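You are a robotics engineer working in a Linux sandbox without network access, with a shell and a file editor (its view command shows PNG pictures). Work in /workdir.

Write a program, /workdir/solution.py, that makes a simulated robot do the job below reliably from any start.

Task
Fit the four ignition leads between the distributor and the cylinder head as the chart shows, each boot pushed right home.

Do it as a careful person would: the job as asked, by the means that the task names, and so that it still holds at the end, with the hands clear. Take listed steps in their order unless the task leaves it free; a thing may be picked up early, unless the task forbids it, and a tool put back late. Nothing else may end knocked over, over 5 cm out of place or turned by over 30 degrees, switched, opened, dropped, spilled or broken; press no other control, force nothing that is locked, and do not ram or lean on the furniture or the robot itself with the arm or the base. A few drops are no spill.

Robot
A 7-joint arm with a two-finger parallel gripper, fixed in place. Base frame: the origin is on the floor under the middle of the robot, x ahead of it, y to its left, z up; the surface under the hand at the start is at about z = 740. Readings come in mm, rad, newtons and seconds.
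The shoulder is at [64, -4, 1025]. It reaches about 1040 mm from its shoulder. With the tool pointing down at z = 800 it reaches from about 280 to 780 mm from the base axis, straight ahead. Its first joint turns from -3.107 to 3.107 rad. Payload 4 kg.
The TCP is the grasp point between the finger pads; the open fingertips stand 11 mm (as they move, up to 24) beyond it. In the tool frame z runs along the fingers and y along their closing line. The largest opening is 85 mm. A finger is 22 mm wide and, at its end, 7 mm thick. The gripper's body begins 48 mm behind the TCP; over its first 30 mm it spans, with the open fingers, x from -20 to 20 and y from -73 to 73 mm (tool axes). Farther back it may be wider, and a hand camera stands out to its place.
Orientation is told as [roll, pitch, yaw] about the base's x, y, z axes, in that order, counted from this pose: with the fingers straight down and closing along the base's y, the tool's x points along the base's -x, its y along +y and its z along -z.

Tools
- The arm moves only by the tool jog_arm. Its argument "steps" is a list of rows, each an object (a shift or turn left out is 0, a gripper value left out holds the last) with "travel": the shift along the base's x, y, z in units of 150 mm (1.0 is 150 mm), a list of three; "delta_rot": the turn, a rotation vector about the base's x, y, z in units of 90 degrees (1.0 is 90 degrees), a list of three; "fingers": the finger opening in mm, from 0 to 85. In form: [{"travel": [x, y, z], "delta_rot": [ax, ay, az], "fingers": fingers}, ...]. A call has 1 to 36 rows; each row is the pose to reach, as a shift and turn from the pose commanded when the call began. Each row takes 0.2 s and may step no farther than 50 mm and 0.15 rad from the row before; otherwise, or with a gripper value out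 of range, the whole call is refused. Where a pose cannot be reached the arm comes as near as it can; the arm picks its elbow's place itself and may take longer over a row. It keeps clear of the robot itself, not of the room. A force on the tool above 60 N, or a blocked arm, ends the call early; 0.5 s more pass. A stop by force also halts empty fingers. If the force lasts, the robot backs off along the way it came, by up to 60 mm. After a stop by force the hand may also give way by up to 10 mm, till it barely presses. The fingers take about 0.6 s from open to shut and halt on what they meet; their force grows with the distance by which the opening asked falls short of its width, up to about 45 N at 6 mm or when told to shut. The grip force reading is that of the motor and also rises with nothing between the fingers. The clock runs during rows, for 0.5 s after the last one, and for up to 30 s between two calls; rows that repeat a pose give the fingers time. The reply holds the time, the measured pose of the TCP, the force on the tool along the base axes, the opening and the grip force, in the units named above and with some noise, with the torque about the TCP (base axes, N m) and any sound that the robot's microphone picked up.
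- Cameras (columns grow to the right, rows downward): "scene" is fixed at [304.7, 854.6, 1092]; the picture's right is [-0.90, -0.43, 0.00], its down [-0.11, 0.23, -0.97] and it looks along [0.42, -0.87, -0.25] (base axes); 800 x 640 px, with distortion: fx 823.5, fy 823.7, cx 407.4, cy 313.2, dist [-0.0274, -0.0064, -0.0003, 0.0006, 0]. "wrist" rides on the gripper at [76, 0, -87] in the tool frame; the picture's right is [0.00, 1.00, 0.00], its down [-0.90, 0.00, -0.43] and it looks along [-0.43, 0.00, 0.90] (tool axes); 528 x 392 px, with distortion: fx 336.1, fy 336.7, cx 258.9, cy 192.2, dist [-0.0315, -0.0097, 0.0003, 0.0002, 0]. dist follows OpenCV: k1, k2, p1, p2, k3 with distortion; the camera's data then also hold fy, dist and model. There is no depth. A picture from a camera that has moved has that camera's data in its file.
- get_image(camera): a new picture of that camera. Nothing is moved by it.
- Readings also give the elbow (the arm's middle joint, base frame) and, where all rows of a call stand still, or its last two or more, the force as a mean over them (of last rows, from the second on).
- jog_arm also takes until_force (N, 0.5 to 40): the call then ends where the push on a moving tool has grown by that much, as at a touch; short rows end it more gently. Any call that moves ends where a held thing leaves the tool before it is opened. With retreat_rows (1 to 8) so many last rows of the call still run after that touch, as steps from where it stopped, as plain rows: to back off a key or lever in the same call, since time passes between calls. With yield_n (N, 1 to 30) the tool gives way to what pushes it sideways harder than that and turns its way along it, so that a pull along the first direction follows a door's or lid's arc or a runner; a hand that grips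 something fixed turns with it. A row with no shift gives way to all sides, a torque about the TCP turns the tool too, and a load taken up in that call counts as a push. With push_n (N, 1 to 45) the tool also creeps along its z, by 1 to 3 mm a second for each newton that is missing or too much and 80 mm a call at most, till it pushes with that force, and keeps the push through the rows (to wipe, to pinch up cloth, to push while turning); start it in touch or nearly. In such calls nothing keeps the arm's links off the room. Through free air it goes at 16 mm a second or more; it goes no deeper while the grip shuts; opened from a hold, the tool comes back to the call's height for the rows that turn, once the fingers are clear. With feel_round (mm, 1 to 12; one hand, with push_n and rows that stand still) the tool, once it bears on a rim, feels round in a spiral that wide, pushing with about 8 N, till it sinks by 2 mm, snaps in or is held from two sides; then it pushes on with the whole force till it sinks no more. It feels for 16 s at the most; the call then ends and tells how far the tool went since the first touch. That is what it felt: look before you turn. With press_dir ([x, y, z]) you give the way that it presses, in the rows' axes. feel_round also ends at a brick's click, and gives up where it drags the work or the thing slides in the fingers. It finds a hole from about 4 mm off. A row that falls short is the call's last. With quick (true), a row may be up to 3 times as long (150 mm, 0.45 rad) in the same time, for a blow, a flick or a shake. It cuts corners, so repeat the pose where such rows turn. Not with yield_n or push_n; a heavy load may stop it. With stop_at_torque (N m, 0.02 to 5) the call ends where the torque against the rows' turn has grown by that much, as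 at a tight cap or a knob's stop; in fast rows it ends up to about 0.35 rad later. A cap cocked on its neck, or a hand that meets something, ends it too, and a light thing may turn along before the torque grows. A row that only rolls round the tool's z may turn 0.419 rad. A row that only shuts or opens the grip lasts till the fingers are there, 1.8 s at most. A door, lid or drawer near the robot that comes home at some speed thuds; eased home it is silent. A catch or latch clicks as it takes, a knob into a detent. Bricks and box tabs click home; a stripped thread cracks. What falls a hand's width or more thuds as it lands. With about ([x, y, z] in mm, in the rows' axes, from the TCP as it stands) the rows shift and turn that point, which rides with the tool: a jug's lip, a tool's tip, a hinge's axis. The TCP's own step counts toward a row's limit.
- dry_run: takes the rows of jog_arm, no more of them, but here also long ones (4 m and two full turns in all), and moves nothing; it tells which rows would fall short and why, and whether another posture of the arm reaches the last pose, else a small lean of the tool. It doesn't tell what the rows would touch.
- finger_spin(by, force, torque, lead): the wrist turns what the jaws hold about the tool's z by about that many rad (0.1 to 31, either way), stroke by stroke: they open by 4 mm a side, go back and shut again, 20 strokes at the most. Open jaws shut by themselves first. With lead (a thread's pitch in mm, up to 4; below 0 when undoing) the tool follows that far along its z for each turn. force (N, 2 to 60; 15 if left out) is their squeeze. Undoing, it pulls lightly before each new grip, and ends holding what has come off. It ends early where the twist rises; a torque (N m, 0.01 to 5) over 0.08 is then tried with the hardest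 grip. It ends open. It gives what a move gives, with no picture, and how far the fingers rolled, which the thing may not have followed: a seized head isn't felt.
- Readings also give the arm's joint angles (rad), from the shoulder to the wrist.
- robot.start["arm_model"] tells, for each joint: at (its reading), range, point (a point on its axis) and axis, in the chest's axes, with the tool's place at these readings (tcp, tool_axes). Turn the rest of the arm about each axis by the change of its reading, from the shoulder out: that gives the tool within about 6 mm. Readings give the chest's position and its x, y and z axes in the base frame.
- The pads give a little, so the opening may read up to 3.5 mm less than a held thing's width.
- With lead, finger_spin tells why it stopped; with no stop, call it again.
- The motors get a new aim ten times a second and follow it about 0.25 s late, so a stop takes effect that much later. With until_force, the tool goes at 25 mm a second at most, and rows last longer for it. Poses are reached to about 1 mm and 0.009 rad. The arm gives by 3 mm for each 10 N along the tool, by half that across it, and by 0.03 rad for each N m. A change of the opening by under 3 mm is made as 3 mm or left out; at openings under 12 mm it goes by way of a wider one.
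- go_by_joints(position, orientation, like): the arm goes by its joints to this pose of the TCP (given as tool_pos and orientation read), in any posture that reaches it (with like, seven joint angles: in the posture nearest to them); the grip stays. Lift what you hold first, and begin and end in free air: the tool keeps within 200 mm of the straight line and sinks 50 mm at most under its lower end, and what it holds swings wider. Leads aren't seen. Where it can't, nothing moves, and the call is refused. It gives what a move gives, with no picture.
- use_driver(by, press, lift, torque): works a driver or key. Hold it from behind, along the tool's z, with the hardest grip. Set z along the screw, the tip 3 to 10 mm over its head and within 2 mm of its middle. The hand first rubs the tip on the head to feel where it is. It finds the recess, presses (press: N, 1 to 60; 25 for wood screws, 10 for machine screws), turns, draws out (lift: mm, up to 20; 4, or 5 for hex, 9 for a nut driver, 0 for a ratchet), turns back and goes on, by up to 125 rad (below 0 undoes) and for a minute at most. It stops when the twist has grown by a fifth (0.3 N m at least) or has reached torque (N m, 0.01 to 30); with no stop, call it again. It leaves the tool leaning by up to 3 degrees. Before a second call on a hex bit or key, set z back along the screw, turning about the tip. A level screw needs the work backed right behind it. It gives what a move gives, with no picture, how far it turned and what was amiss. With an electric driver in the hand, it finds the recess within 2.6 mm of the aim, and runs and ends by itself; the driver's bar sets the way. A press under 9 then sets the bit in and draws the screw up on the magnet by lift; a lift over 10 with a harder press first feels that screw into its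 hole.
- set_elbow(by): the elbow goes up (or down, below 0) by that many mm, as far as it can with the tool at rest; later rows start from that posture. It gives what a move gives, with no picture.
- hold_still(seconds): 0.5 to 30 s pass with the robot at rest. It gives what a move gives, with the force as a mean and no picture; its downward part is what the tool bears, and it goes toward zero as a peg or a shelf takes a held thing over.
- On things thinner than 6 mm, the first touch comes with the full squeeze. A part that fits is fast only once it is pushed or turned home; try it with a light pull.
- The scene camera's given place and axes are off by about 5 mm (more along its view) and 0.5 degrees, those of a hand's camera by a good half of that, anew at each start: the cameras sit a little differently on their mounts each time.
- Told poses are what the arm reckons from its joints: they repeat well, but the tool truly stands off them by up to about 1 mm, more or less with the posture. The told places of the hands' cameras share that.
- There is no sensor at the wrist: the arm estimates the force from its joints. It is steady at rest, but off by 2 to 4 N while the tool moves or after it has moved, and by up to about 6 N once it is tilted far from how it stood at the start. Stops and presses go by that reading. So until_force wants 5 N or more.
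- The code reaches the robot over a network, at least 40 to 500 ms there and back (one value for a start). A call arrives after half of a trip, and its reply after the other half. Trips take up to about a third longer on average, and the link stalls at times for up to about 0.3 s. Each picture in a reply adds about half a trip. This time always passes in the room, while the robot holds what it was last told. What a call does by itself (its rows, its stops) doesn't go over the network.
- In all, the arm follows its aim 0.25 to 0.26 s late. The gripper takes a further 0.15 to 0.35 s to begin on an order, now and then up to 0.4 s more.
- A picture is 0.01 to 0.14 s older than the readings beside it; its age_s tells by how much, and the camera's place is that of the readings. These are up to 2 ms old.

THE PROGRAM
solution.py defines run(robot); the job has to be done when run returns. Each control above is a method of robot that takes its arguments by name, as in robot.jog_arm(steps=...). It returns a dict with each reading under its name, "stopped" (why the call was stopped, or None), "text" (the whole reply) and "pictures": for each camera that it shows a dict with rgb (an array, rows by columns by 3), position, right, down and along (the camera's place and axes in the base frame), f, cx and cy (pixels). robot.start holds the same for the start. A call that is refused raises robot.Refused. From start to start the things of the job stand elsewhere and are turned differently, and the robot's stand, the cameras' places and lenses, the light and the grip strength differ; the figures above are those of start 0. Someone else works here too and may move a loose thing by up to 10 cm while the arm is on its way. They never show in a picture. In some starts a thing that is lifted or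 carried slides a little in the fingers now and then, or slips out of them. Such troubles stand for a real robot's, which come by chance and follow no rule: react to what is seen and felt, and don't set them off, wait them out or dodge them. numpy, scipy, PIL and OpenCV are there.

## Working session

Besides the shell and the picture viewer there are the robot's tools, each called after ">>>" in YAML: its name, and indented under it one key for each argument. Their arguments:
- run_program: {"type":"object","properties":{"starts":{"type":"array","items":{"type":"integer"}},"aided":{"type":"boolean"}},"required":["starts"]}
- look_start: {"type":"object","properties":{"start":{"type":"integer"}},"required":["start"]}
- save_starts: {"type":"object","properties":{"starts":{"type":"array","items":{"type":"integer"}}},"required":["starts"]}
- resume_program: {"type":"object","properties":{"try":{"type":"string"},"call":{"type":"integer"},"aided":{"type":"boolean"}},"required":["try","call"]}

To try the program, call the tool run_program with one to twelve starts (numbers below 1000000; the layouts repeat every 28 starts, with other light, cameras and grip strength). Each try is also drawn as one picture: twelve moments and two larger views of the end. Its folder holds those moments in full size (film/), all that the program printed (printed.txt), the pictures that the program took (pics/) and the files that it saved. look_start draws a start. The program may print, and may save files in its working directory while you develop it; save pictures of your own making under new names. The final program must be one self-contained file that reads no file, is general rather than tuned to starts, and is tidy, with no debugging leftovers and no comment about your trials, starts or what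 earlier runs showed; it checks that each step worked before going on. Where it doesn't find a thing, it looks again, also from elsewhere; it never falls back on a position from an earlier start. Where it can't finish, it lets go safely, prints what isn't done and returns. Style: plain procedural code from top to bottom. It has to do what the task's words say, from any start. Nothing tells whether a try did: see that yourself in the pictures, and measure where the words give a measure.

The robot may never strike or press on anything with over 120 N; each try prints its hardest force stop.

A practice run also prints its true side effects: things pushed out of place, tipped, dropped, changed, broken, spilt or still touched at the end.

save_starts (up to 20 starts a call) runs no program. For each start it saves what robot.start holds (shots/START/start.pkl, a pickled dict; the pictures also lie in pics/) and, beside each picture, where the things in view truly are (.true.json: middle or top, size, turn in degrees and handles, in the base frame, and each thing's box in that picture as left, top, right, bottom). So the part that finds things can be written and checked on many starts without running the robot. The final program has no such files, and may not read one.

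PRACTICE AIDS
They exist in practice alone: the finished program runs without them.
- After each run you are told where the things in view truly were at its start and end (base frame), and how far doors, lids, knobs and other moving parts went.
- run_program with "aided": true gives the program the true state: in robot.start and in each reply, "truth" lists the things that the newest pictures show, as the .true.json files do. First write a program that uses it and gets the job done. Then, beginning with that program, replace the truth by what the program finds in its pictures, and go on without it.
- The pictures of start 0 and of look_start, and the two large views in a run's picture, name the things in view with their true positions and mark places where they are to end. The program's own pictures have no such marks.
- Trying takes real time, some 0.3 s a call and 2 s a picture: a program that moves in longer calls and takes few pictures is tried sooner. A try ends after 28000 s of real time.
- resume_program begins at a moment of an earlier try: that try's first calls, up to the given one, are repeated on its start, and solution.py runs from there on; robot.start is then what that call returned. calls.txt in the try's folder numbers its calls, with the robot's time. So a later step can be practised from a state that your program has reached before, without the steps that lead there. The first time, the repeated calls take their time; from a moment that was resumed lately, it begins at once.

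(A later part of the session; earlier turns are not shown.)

View /workdir/w/sc0.png

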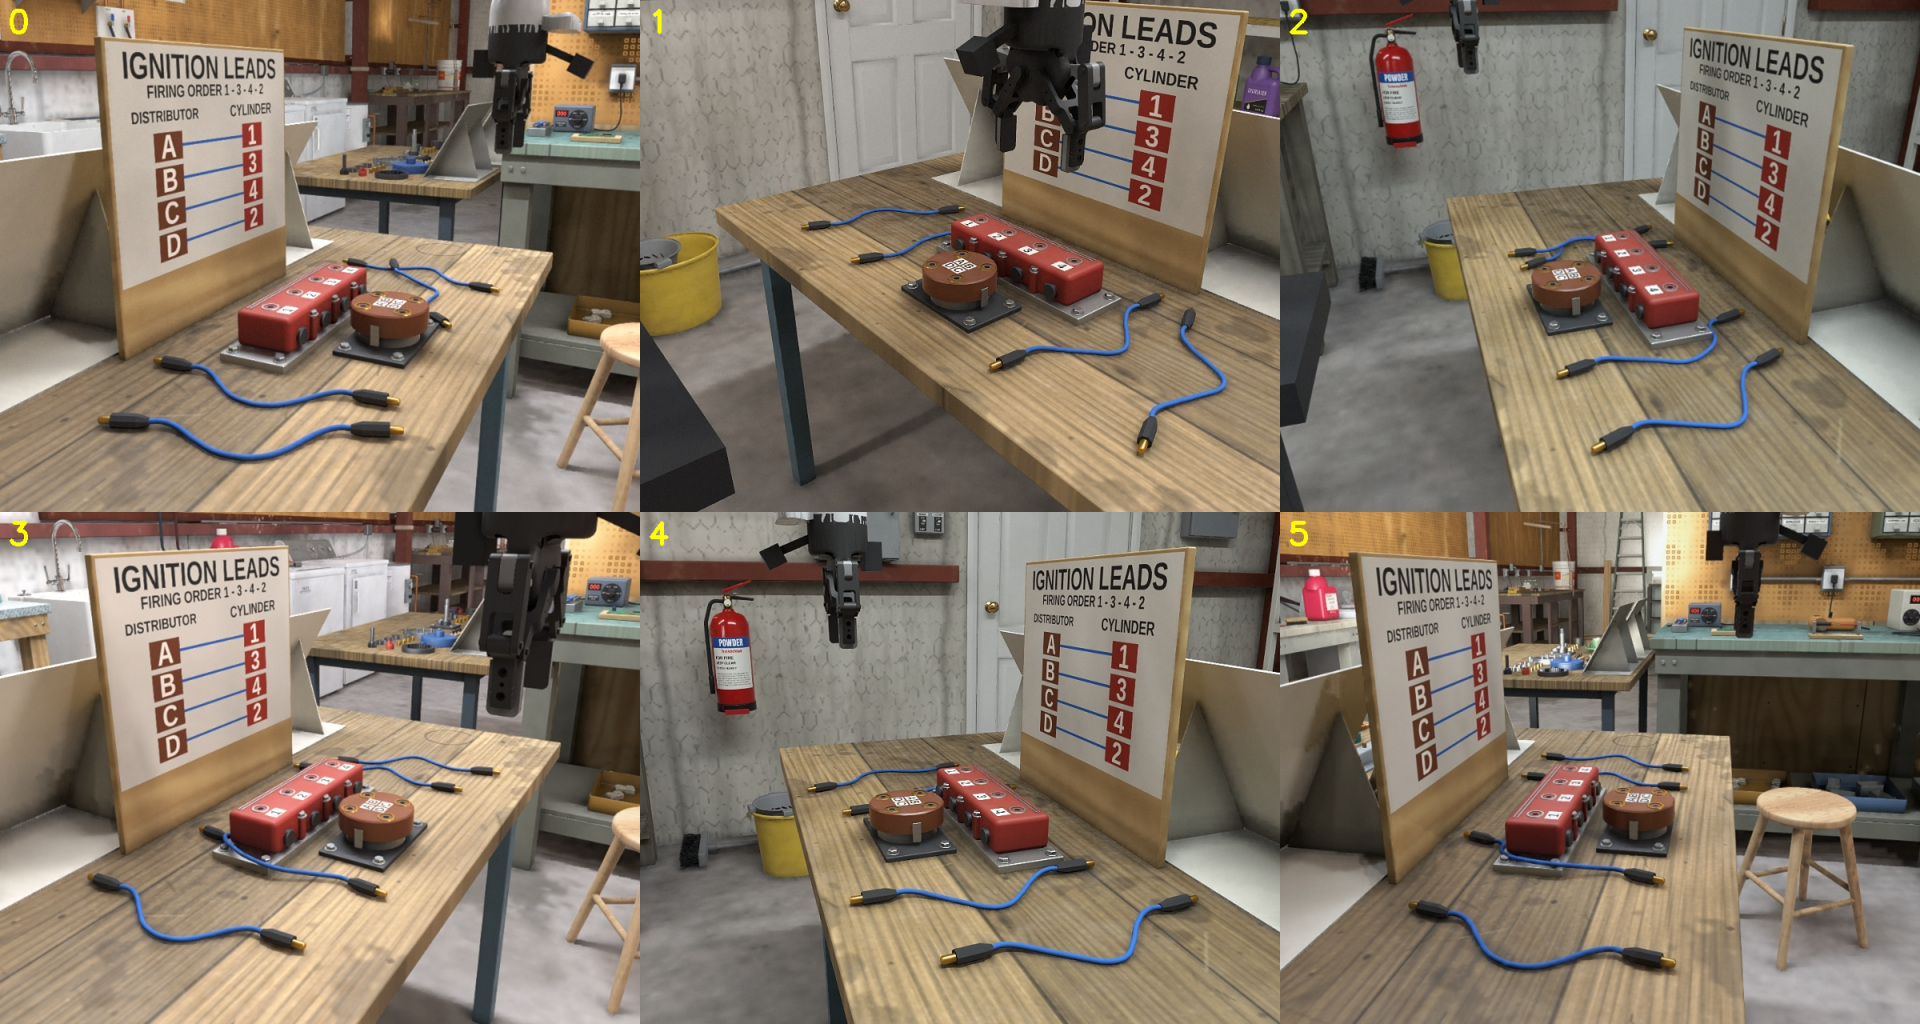

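View /workdir/w/wr0.png

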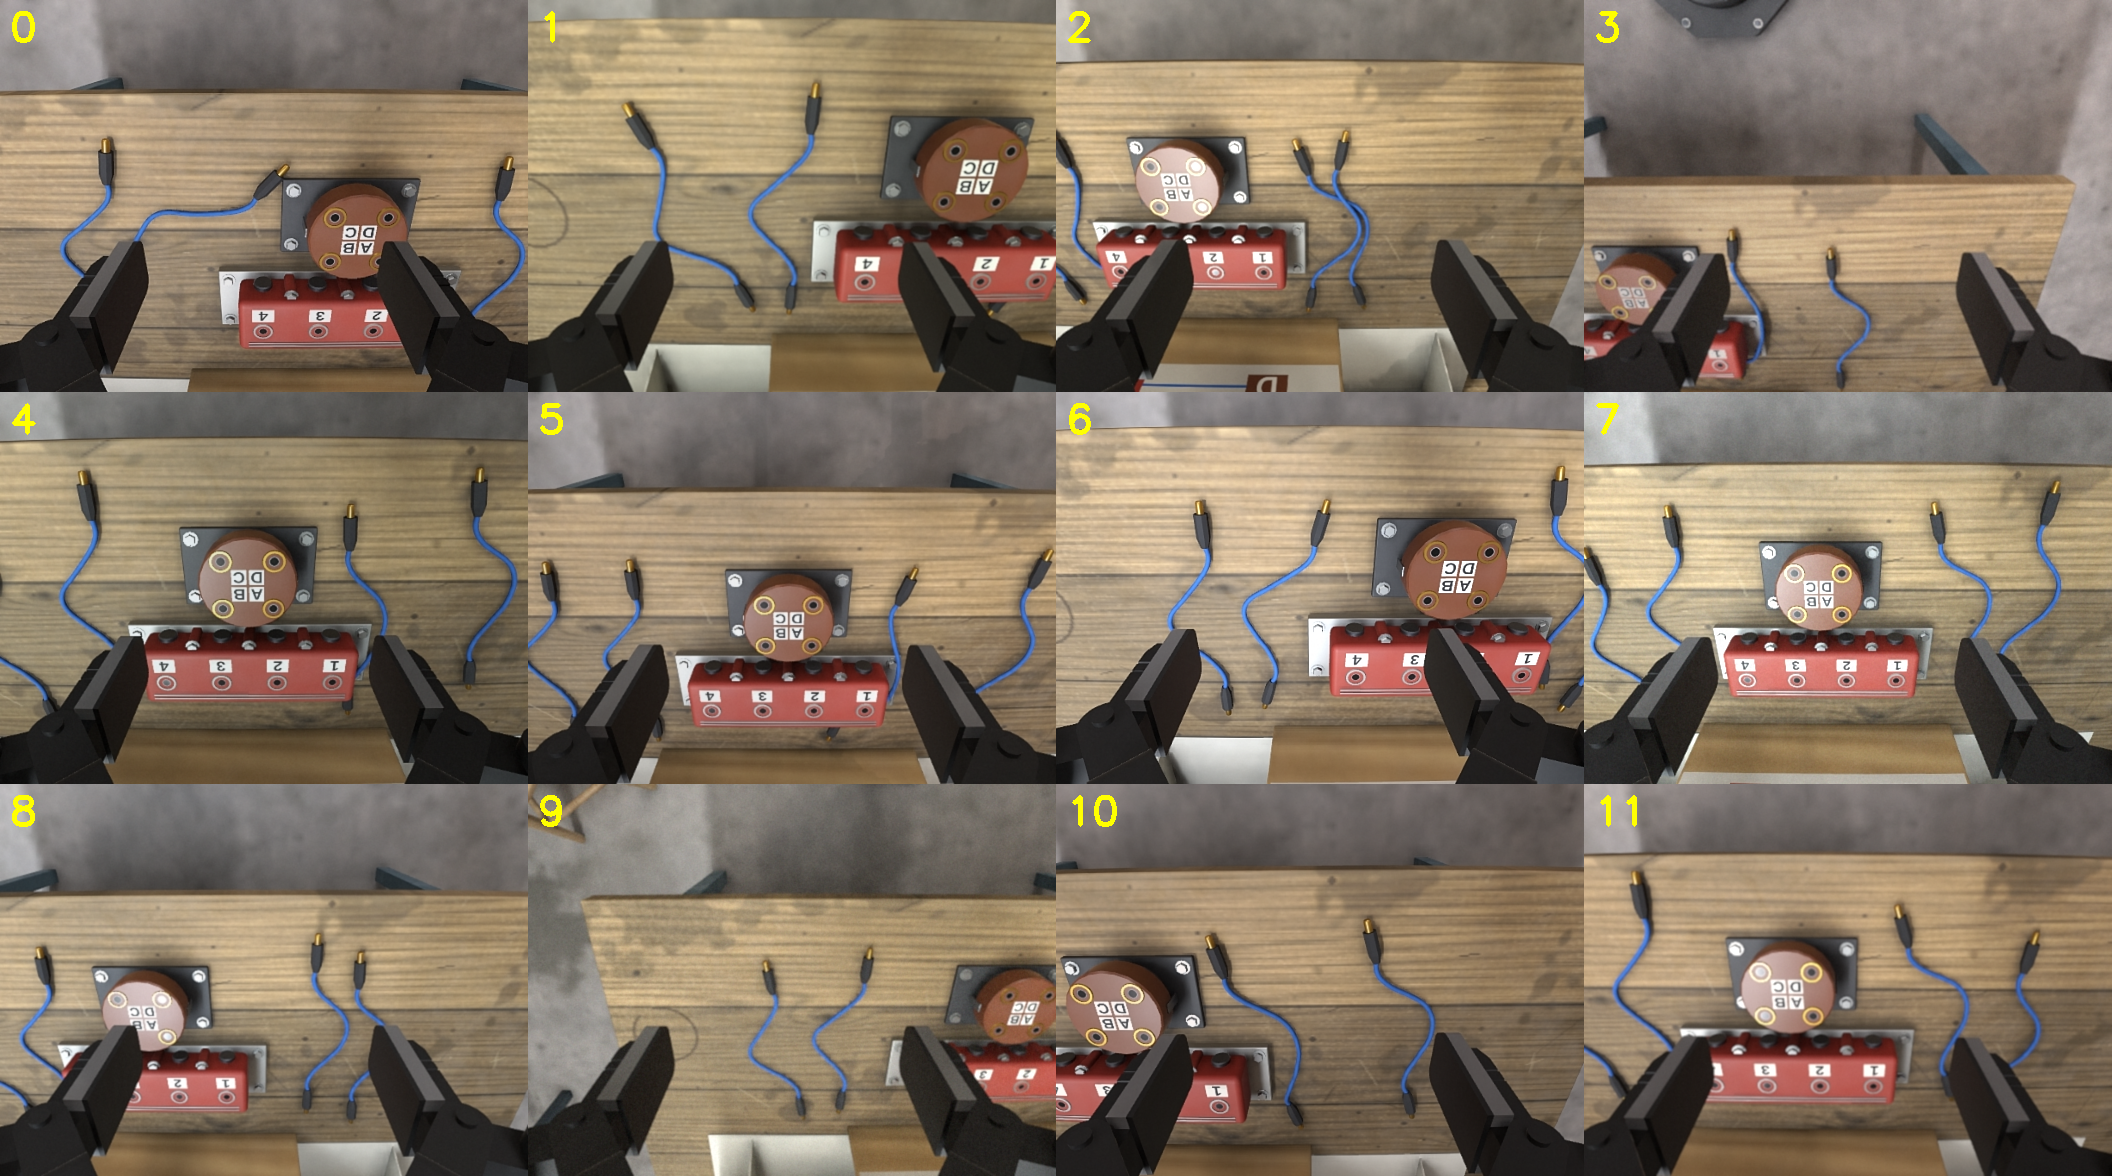

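View /workdir/w/sc1.png

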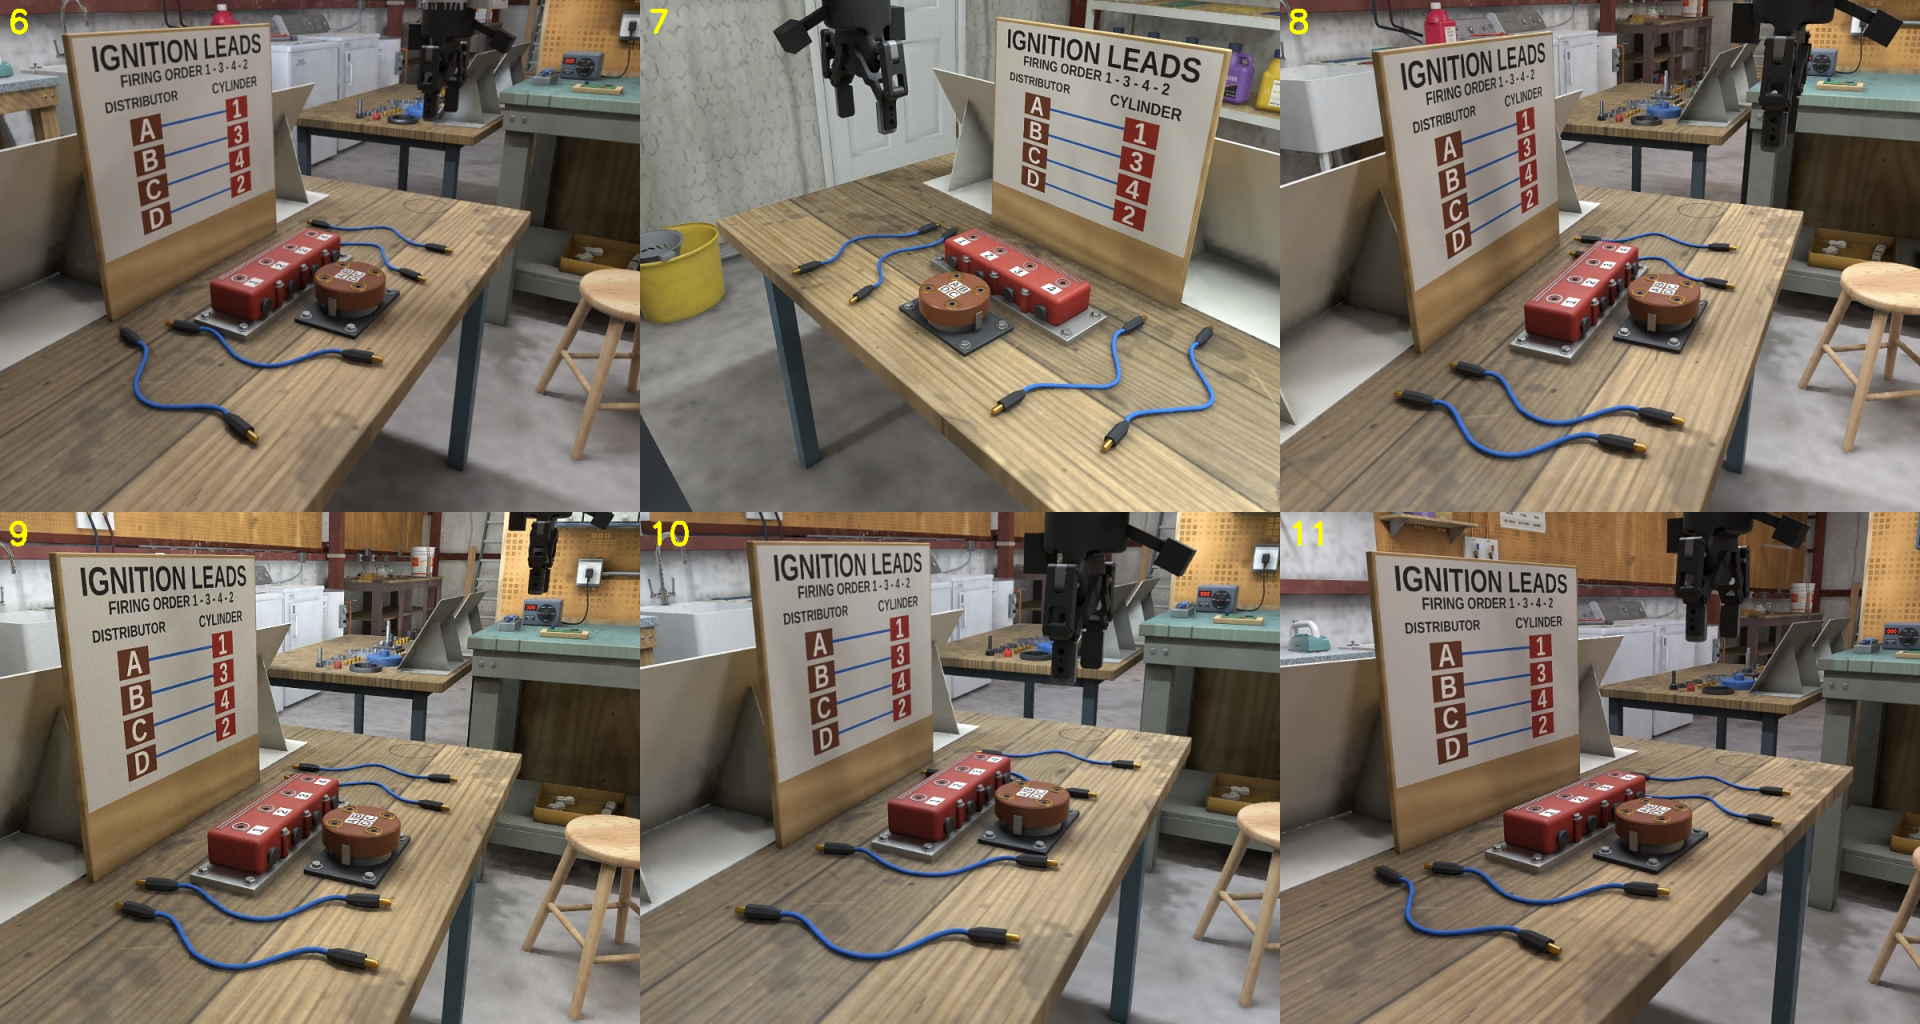

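View /workdir/w/sc2.png

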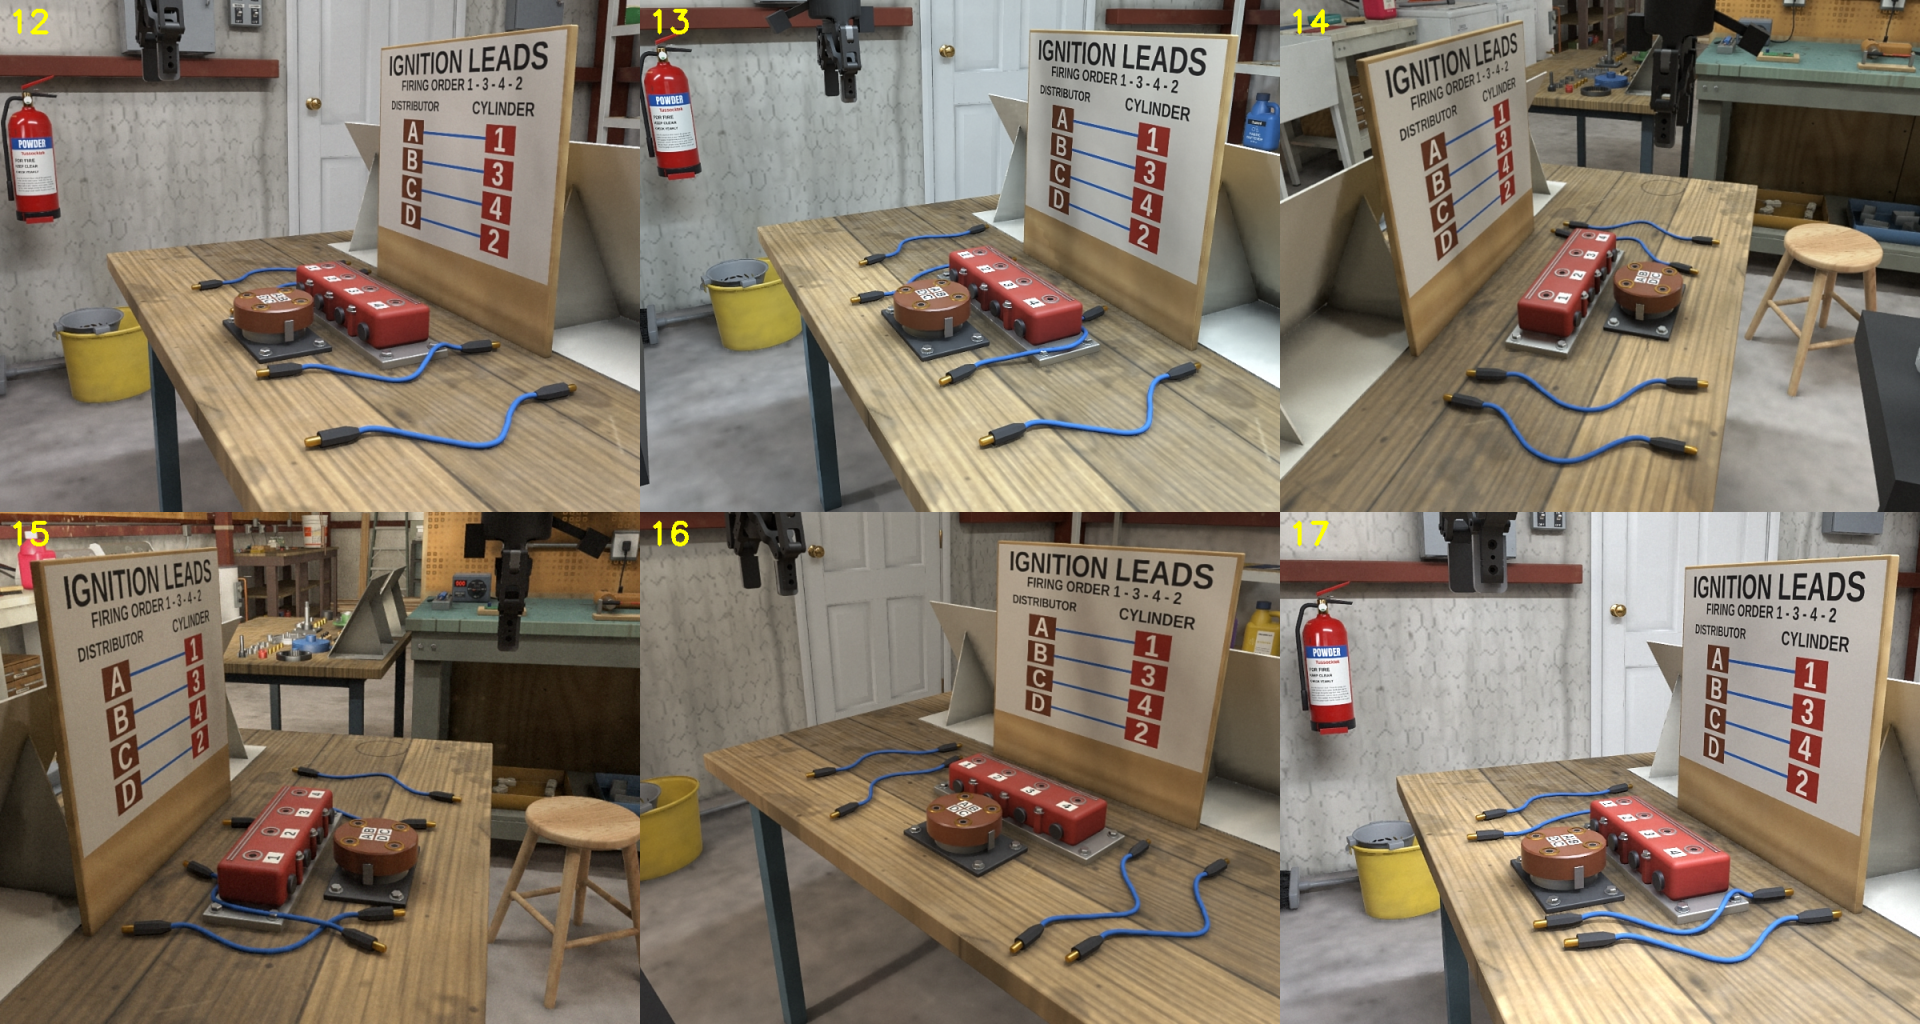

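View /workdir/w/sc3.png

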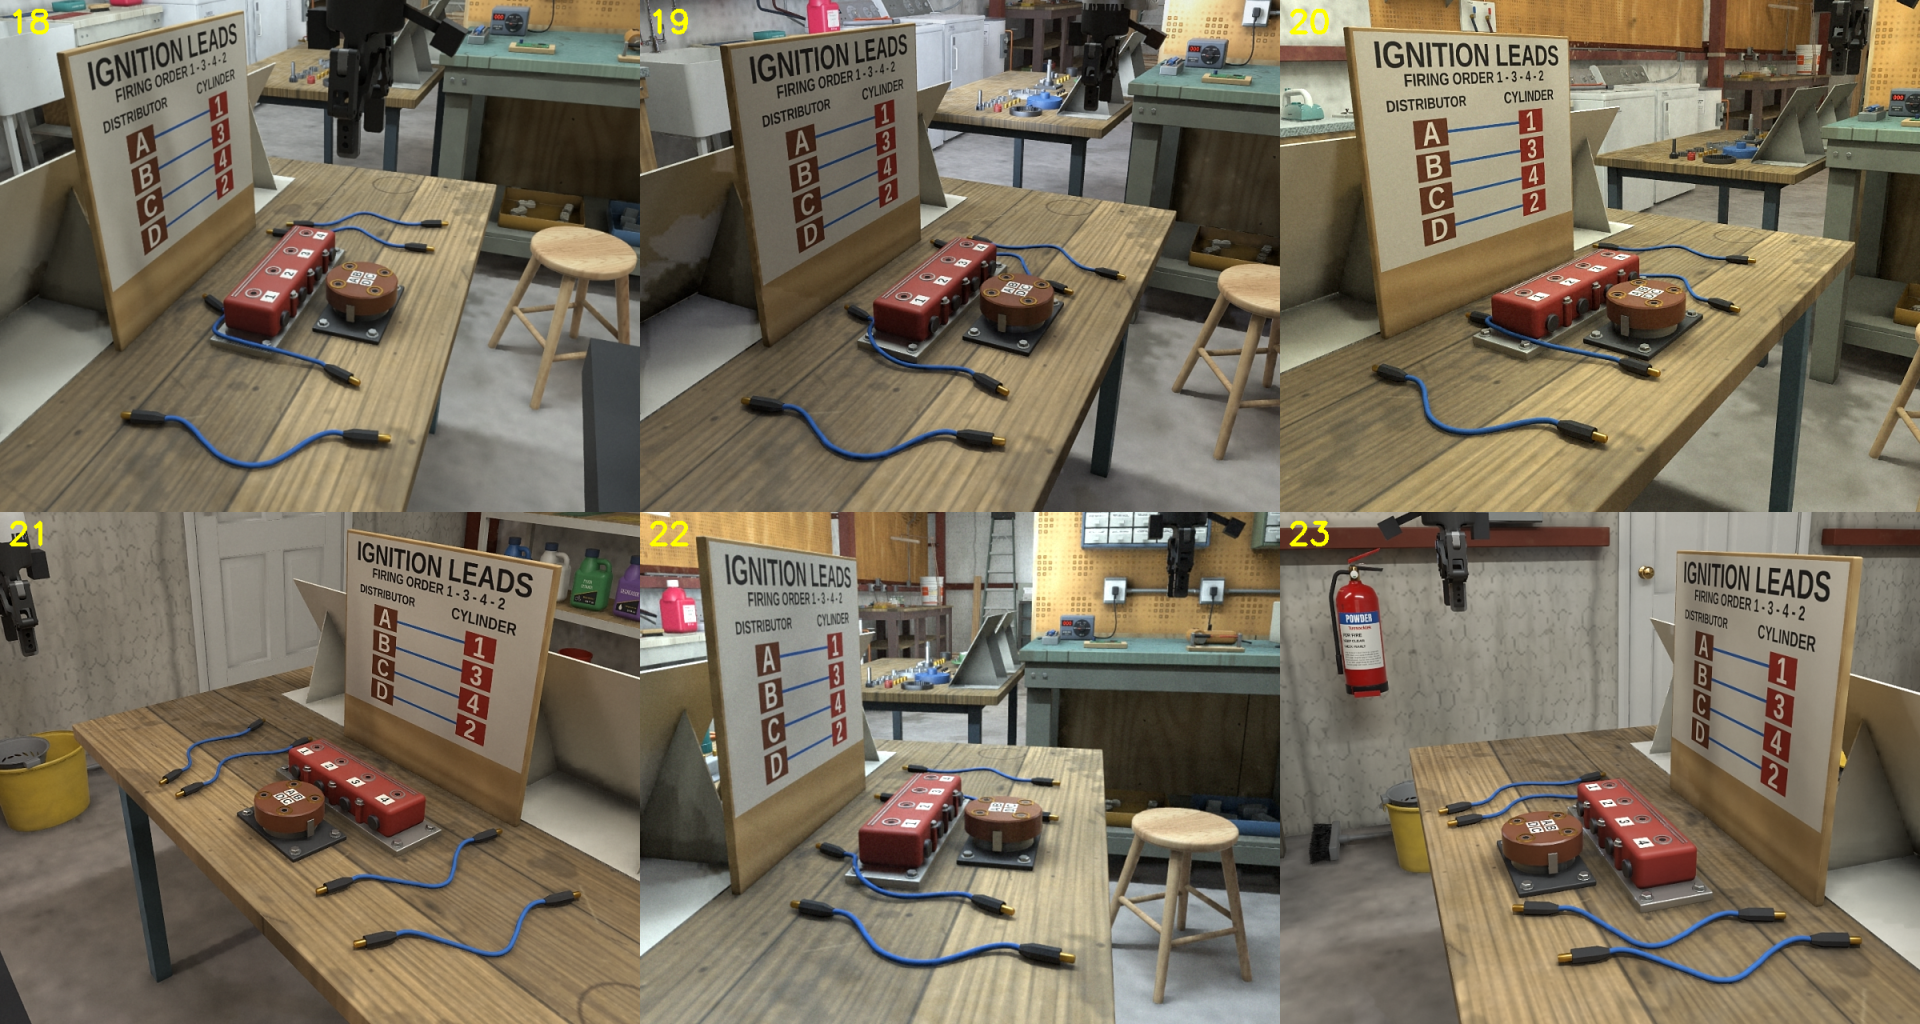

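View /workdir/w/sc4.png

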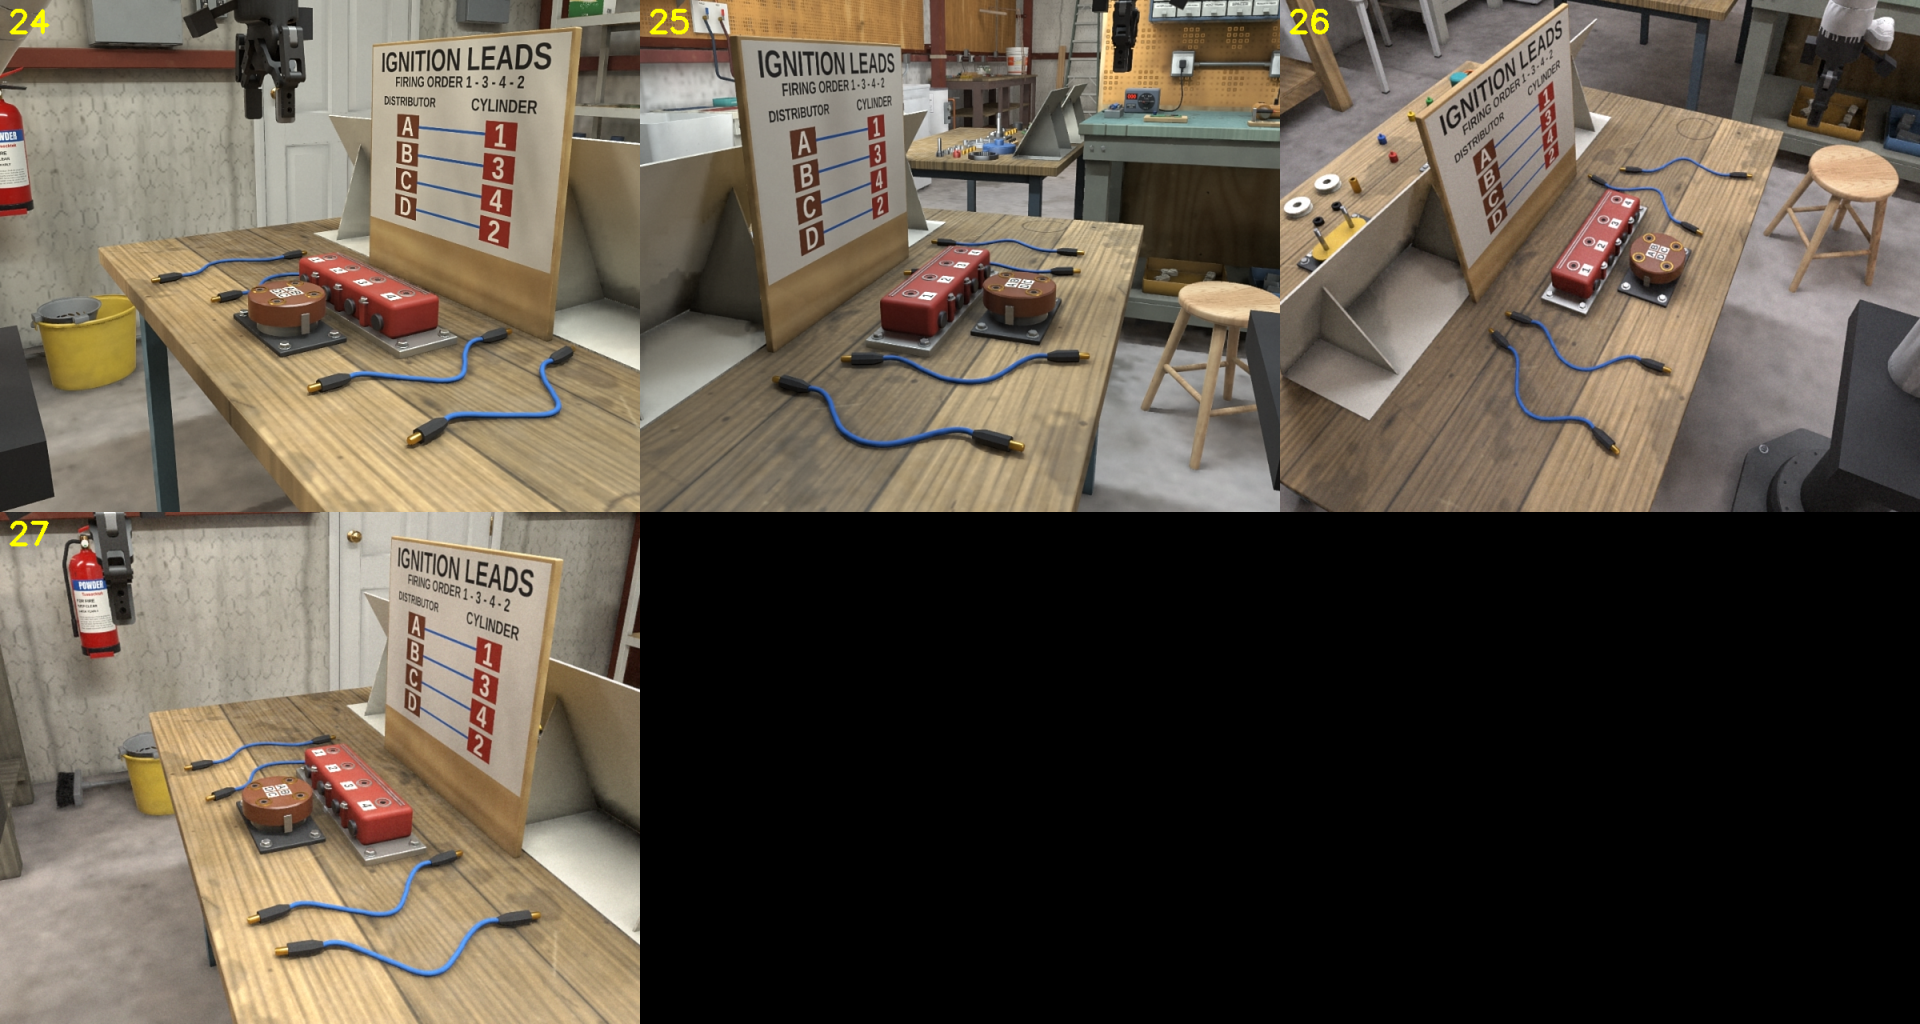

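```bash
cd /workdir; cat > w/t.py <<'E'
import json
for i in range(28):
    T=json.load(open(f'shots/{i}/pics/000_scene.true.json'))['things']
    print(i,' '.join('(%d,%d,%d|%d,%d)'%(*t['centre'],t['yaw'],t['tilt']) for t in T if 'boot' in t['name']), set(t['name'] for t in T)-{'ignition lead','ignition lead boot'} or '', set(tuple(t['size']) for t in T if 'size' in t)-{(16,16,54)} or '')
E
python3 w/t.py
```

```text
0 (544,239,747|96,90) (807,265,747|96,90) (518,302,747|112,90) (762,402,747|112,90) (548,-33,747|48,90) (705,-267,753|40,94) (524,-219,747|80,90) (784,-263,747|81,90)  
1 (507,155,748|71,90) (759,71,748|70,90) (508,337,747|69,90) (755,243,747|69,90) (488,-205,747|85,90) (751,-227,747|85,90) (507,-396,747|114,90) (749,-290,747|114,90)  
2 (513,170,748|72,87) (775,127,747|80,90) (523,116,747|111,90) (770,210,747|111,90) (510,-217,747|102,90) (768,-160,747|103,90) (513,-357,747|108,90) (764,-273,747|108,90)  
3 (492,193,747|84,90) (758,168,748|80,89) (524,334,747|93,90) (788,346,747|93,90) (520,-171,747|98,90) (781,-136,747|98,90) (485,-281,747|107,90) (737,-203,747|107,90)  
4 (545,77,748|95,90) (809,103,748|96,89) (505,217,747|103,90) (762,276,747|103,90) (508,-219,747|89,90) (772,-222,747|89,90) (570,-365,747|93,90) (834,-349,747|93,90)  
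5 (568,111,747|73,90) (820,33,747|72,90) (543,280,747|79,90) (802,232,747|79,90) (558,-239,747|87,90) (822,-252,747|87,90) (560,-349,747|82,90) (822,-386,747|82,90)  
6 (513,229,747|103,90) (771,288,747|103,90) (565,420,747|73,90) (818,345,747|73,90) (550,-35,747|74,90) (804,-109,747|74,90) (552,-169,747|90,90) (816,-171,747|90,90)  
7 (520,258,747|107,90) (773,333,747|107,90) (494,396,747|86,90) (757,379,747|86,90) (524,-80,747|89,90) (788,-86,747|89,90) (578,-204,747|97,90) (840,-172,747|97,90)  
8 (525,235,747|91,90) (789,238,747|91,90) (551,295,747|94,90) (814,315,747|94,90) (543,-137,747|85,90) (806,-159,747|85,90) (573,-297,747|103,90) (830,-238,747|103,90)  
9 (540,128,747|106,90) (793,202,747|106,90) (515,243,747|94,90) (779,260,747|94,90) (545,-203,747|86,90) (808,-224,747|85,90) (564,-344,747|101,90) (823,-294,747|101,90)  
10 (496,68,747|104,90) (753,152,747|109,90) (479,247,747|106,90) (732,320,747|106,90) (516,-193,748|94,90) (779,-173,748|88,89) (482,-376,747|101,90) (741,-326,747|101,90)  
11 (530,143,747|110,90) (778,232,747|110,90) (562,303,747|86,90) (825,283,747|86,90) (493,-162,747|87,90) (528,-318,747|101,90) (787,-270,747|101,90)  
12 (594,82,747|110,90) (842,174,747|110,90) (573,222,747|96,90) (835,251,747|96,90) (555,-163,748|82,90) (816,-202,748|79,90) (544,-328,747|87,90) (808,-343,747|87,90)  
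13 (492,92,748|97,92) (759,129,748|99,88) (552,247,747|106,90) (806,319,747|106,90) (518,-178,747|104,90) (774,-113,747|104,90) (508,-307,747|92,90) (772,-296,747|92,90)  
14 (405,129,747|102,90) (663,186,747|102,90) (403,240,747|90,90) (667,241,747|90,90) (457,-171,747|74,90) (711,-243,747|74,90) (434,-293,747|91,90) (698,-287,747|91,90)  
15 (579,273,747|65,90) (819,162,747|64,90) (570,216,747|109,90) (819,303,747|109,90) (557,-41,748|101,90) (816,11,748|99,89) (524,-158,747|75,90) (779,-227,747|75,90)  
16 (516,304,747|97,90) (778,337,747|97,90) (567,460,747|76,90) (823,394,747|76,90) (495,-99,747|94,90) (758,-80,747|94,90) (527,-154,747|85,90) (790,-179,747|85,90)  
17 (485,193,748|86,91) (756,189,750|62,77) (516,286,747|103,90) (773,348,747|103,90) (498,-104,748|84,90) (760,-136,748|79,90) (515,-156,747|80,90) (775,-203,747|80,90)  
18 (471,74,747|72,90) (713,-22,747|62,90) (410,167,747|103,90) (667,227,747|103,90) (451,-311,747|97,90) (713,-281,747|97,90) (444,-422,747|111,90) (691,-329,747|111,90)  
19 (513,276,748|73,90) (766,199,748|72,89) (484,372,747|103,90) (741,430,747|103,90) (518,-13,747|74,90) (772,-87,747|74,90) (454,-101,747|82,90) (716,-137,747|82,90)  
20 (539,221,747|89,90) (808,214,748|76,86) (519,366,747|95,90) (782,390,747|95,90) (534,-17,747|78,90) (792,-71,747|78,90) (596,-240,747|103,90) (853,-179,747|103,90)  
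21 (518,252,747|98,90) (780,288,747|98,90) (513,314,747|113,90) (756,416,747|113,90) (555,-103,747|80,90) (815,-148,747|80,90) (531,-214,747|70,90) (778,-306,747|70,90)  
22 (579,252,748|65,90) (819,140,748|64,89) (513,340,747|81,90) (774,298,747|81,90) (550,-50,748|81,90) (811,-91,748|78,90) (557,-238,747|81,90) (817,-279,747|81,90)  
23 (462,127,747|100,90) (722,171,747|100,90) (453,181,747|105,90) (707,251,747|105,90) (507,-160,747|69,90) (750,-258,747|69,90) (533,-267,747|83,90) (798,-329,747|69,90)  
24 (465,166,747|98,90) (410,310,747|95,90) (673,334,747|95,90) (458,-172,747|91,90) (722,-165,747|91,90) (490,-308,747|102,90) (748,-253,747|102,90)  
25 (401,119,747|110,90) (649,211,747|110,90) (436,319,747|84,90) (698,293,747|84,90) (463,-199,748|111,90) (711,-108,748|108,90) (474,-315,747|94,90) (737,-297,747|94,90)  
26 (470,166,747|92,90) (734,173,747|92,90) (495,318,747|70,90) (742,227,747|70,90) (514,-180,747|75,90) (769,-248,747|75,90) (461,-404,747|109,90) (710,-316,747|109,90)  
27 (526,24,747|110,90) (511,156,747|98,90) (772,194,747|98,90) (520,-310,747|97,90) (782,-277,747|97,90) (537,-380,747|81,90) (797,-422,747|81,90)  
```

```bash
cd /workdir; cat > w/base.py <<'E'
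import numpy as np, cv2, pickle, time
from scipy.spatial.transform import Rotation as Rot
from scipy.optimize import least_squares
np.set_printoptions(precision=2, suppress=True, linewidth=160)
R_DOWN = np.diag([-1.0, 1.0, -1.0])
UP = np.array([0, 0, 1.0])
S = {}
def unit(v):
    v = np.asarray(v, float); return v / np.linalg.norm(v)
def pose_of(r):
    return np.array(r['tool_pos'], float), Rot.from_euler('xyz', r['orientation']).as_matrix() @ R_DOWN
def rpy(R):
    return [float(a) for a in Rot.from_matrix(R @ R_DOWN).as_euler('xyz')]
def note(r):
    if 'tool_pos' in r: S['r'] = r
    return r
def rows_to(p0, R0, ways, step=40, turn=0.14, fingers=None):
    rows = []; pa, Ra = p0, R0
    for pb, Rb in ways:
        rv = Rot.from_matrix(Rb @ Ra.T).as_rotvec()
        n = int(max(1, np.ceil(np.linalg.norm(pb - pa) / step), np.ceil(np.linalg.norm(rv) / turn)))
        for k in range(1, n + 1):
            rows.append((pa + (pb - pa) * k / n, Rot.from_rotvec(rv * k / n).as_matrix() @ Ra))
        pa, Ra = pb, Rb
    return rows
def steps_of(p0, R0, rows, fingers=None):
    out = []
    for p, R in rows:
        d = {'travel': [float(a) for a in (p - p0) / 150], 'delta_rot': [float(a) for a in Rot.from_matrix(R @ R0.T).as_rotvec() / (np.pi / 2)]}
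        if fingers is not None: d['fingers'] = float(fingers)
        out.append(d)
    return out
def move(robot, ways, step=40, turn=0.14, fingers=None, **kw):
    p0, R0 = pose_of(S['r'])
    rows = rows_to(p0, R0, [(np.array(p, float), R) for p, R in ways], step, turn)
    while rows:
        part, rows = rows[:36], rows[36:]
        r = note(robot.jog_arm(steps=steps_of(p0, R0, part, fingers), **kw))
        p0, R0 = part[-1]
        if r['stopped']: break
    return r
def grip(robot, w, n=1):
    return note(robot.jog_arm(steps=[{'fingers': float(w)}] * n))
def tool_R(az, tilt):
    """camera side toward azimuth az; tilt>0 swings the fingers toward az (camera on top)"""
    return Rot.from_euler('z', az, degrees=True).as_matrix() @ Rot.from_euler('y', -tilt, degrees=True).as_matrix() @ np.diag([1.0, -1, -1])
def show(tag, r):
    print(tag, 't=%.1f' % r['clock'], r['tool_pos'], r['orientation'], 'F', r['ft_force'], 'T', r['ft_torque'], 'g', r['grip_width'], r['gripper_force'], 'q', r['joint angles'], 'STOP', r['stopped'], list(r.get('pictures', {})))
def project(c, P):
    d = np.asarray(P, float) - c['position']
    z = d @ c['along']; x = d @ c['right'] / z; y = d @ c['down'] / z
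    k1, k2, p1, p2, k3 = c['dist']; r2 = x * x + y * y
    g = 1 + r2 * (k1 + r2 * (k2 + r2 * k3))
    return np.stack([c['f'] * (x * g + 2 * p1 * x * y + p2 * (r2 + 2 * x * x)) + c['cx'], c['fy'] * (y * g + p1 * (r2 + 2 * y * y) + 2 * p2 * x * y) + c['cy']], -1)
def rays(c, uv):
    K = np.array([[c['f'], 0, c['cx']], [0, c['fy'], c['cy']], [0, 0, 1]])
    n = cv2.undistortPoints(np.asarray(uv, float).reshape(-1, 1, 2), K, np.array(c['dist'], float)).reshape(-1, 2)
    return n[:, :1] * np.array(c['right']) + n[:, 1:] * np.array(c['down']) + np.array(c['along'])
def on_plane(c, uv, z):
    d = rays(c, uv); return c['position'] + d * ((z - c['position'][2]) / d[:, 2:])
E
cat > w/e1.py <<'E'
def run(robot):
    note(robot.start)
    R = tool_R(0, 25)
    r = note(robot.go_by_joints(position=[600, 50, 1000], orientation=rpy(R), like=[0, 0.4, 0, 1.4, 0, 1.0, 0]))
    show('gbj', r); print(r['text'])
    r = robot.get_image(camera='wrist'); print(r['text'], r.keys())
    for p, R in [((600, 55, 850), tool_R(0, 25)), ((720, 55, 870), tool_R(0, 25)), ((700, 110, 830), tool_R(0, 25)), ((640, 55, 860), tool_R(0, 60)), ((520, 55, 850), tool_R(0, 60)), ((514, 239, 775), tool_R(0, 25)), ((544, 239, 775), tool_R(96, -20)),((544, 239, 775), tool_R(6, -30))]:
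        p0,R0=pose_of(S['r'])
        r = move(robot, [(np.r_[p0[:2],max(p0[2],870)],R0),((p[0],p[1],870),R),(p, R)]); show('mv', r)
        robot.get_image(camera='wrist')
    print(r['text'])
    robot.get_image(camera='scene')
    r=robot.dry_run(steps=[{'travel':[0,0,1]},{'travel':[4,0,1]}]); print(r)
E
cat w/base.py w/e1.py > solution.py
```

```text
(no output)
```

>>> run_program:
  starts: [0]
  aided: true

```text
start 0: the program ran to its end; ended at 33 s after 20 calls; force stops 0; side effects: none; picture: runs/003_start0/film.png
truly, at the start (base frame, mm): ignition lead middle [672.0, 276.0, 744.0]; ignition lead boot middle [544.0, 239.0, 747.0], turned 96.0 degrees; ignition lead boot middle [807.0, 265.0, 747.0], turned 96.0 degrees; ignition lead middle [631.0, 374.0, 744.0]; ignition lead boot middle [518.0, 302.0, 747.0], turned 112.0 degrees; ignition lead boot middle [762.0, 402.0, 747.0], turned 112.0 degrees; ignition lead middle [616.0, -157.0, 746.0]; ignition lead boot middle [548.0, -33.0, 747.0], turned 48.0 degrees; ignition lead boot middle [705.0, -267.0, 753.0], turned 40.0 degrees; ignition lead middle [650.0, -266.0, 744.0]; ignition lead boot middle [524.0, -219.0, 747.0], turned 80.0 degrees; ignition lead boot middle [784.0, -263.0, 747.0], turned 81.0 degrees
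truly, at the end (base frame, mm): ignition lead middle [672.0, 276.0, 744.0]; ignition lead boot middle [544.0, 239.0, 747.0], turned 96.0 degrees; ignition lead boot middle [807.0, 265.0, 747.0], turned 96.0 degrees; ignition lead middle [631.0, 374.0, 744.0]; ignition lead boot middle [518.0, 302.0, 747.0], turned 112.0 degrees; ignition lead boot middle [762.0, 402.0, 747.0], turned 112.0 degrees; ignition lead middle [616.0, -157.0, 746.0]; ignition lead boot middle [548.0, -33.0, 747.0], turned 48.0 degrees; ignition lead boot middle [705.0, -267.0, 753.0], turned 40.0 degrees; ignition lead middle [650.0, -266.0, 744.0]; ignition lead boot middle [524.0, -219.0, 747.0], turned 80.0 degrees; ignition lead boot middle [784.0, -263.0, 747.0], turned 81.0 degrees
, 1.731, -0.08]
elbow: [410.0, 193.0, 1156.0]
joints allow a turn about the tool's z of: [3.142, -3.491]
chest position: [-0.1, -0.1, 1024.7]
chest axes: [[1.0, 0.0, 0.0], [0.0, 1.0, 0.0], [0.0, 0.0, 1.0]]
{'stopped': None, 'text': 'would fall short: row 2 (row 2: joint 6 at its end (1 is at the shoulder); short by 585.0 mm and 0.0 rad; no clear posture reaches the last pose from here)', 'would fall short': 'row 2 (row 2: joint 6 at its end (1 is at the shoulder); short by 585.0 mm and 0.0 rad; no clear posture reaches the last pose from here)', 'truth': [{'name': 'ignition lead', 'centre': [672.0, 276.0, 744.0], 'corners': [[569.0, 241.0, 747.0], [782.0, 262.0, 747.0], [782.0, 262.0, 747.0], [569.0, 241.0, 747.0]], 'top_z': 747.0}, {'name': 'ignition lead boot', 'centre': [544.0, 239.0, 747.0], 'size': [16.0, 16.0, 54.0], 'yaw': 96.0, 'tilt': 90, 'foot_top_z': [737.0, 758.0]}, {'name': 'ignition lead boot', 'centre': [807.0, 265.0, 747.0], 'size': [16.0, 16.0, 54.0], 'yaw': 96.0, 'tilt': 90, 'foot_top_z': [737.0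, 758.0]}, {'name': 'ignition lead', 'centre': [631.0, 374.0, 744.0], 'corners': [[541.0, 311.0, 747.0], [739.0, 393.0, 747.0], [739.0, 393.0, 747.0], [541.0, 311.0, 747.0]], 'top_z': 747.0}, {'name': 'ignition lead boot', 'centre': [518.0, 302.0, 747.0], 'size': [16.0, 16.0, 54.0], 'yaw': 112.0, 'tilt': 90, 'foot_top_z': [737.0, 758.0]}, {'name': 'ignition lead boot', 'centre': [762.0, 402.0, 747.0], 'size': [16.0, 16.0, 54.0], 'yaw': 112.0, 'tilt': 90, 'foot_top_z': [737.0, 758.0]}, {'name': 'ignition lead', 'centre': [616.0, -157.0, 746.0], 'corners': [[693.0, -245.0, 752.0], [693.0, -245.0, 752.0], [567.0, -50.0, 747.0], [567.0, -50.0, 747.0]], 'top_z': 752.0}, {'name': 'ignition lead boot', 'centre': [548.0, -33.0, 747.0], 'size': [16.0, 16.0, 54.0], 'yaw': 48.0, 'tilt': 90, 'foot_top_z': [737.0, 758.0]}, {'name': 'ignition lead boot', 'centre': [705.0, -267.0, 753.0], 'size': [16.0, 16.0, 54.0], 'yaw': 40.0, 'tilt': 94, 'foot_top_z': [741.0, 766.0]}, {'name': 'ignition lead', 'centre': [650.0, -266.0, 744.0], 'corners': [[759.0, -259.0, 747.0], [759.0, -259.0, 747.0], [548.0, -223.0, 747.0], [548.0, -223.0, 747.0]], 'top_z': 747.0}, {'name': 'ignition lead boot', 'centre': [524.0, -219.0, 747.0], 'size': [16.0, 16.0, 54.0], 'yaw': 80.0, 'tilt': 90, 'foot_top_z': [737.0, 758.0]}, {'name': 'ignition lead boot', 'centre': [784.0, -263.0, 747.0], 'size': [16.0, 16.0, 54.0], 'yaw': 81.0, 'tilt': 90, 'foot_top_z': [737.0, 758.0]}], 'pictures': {}}
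```

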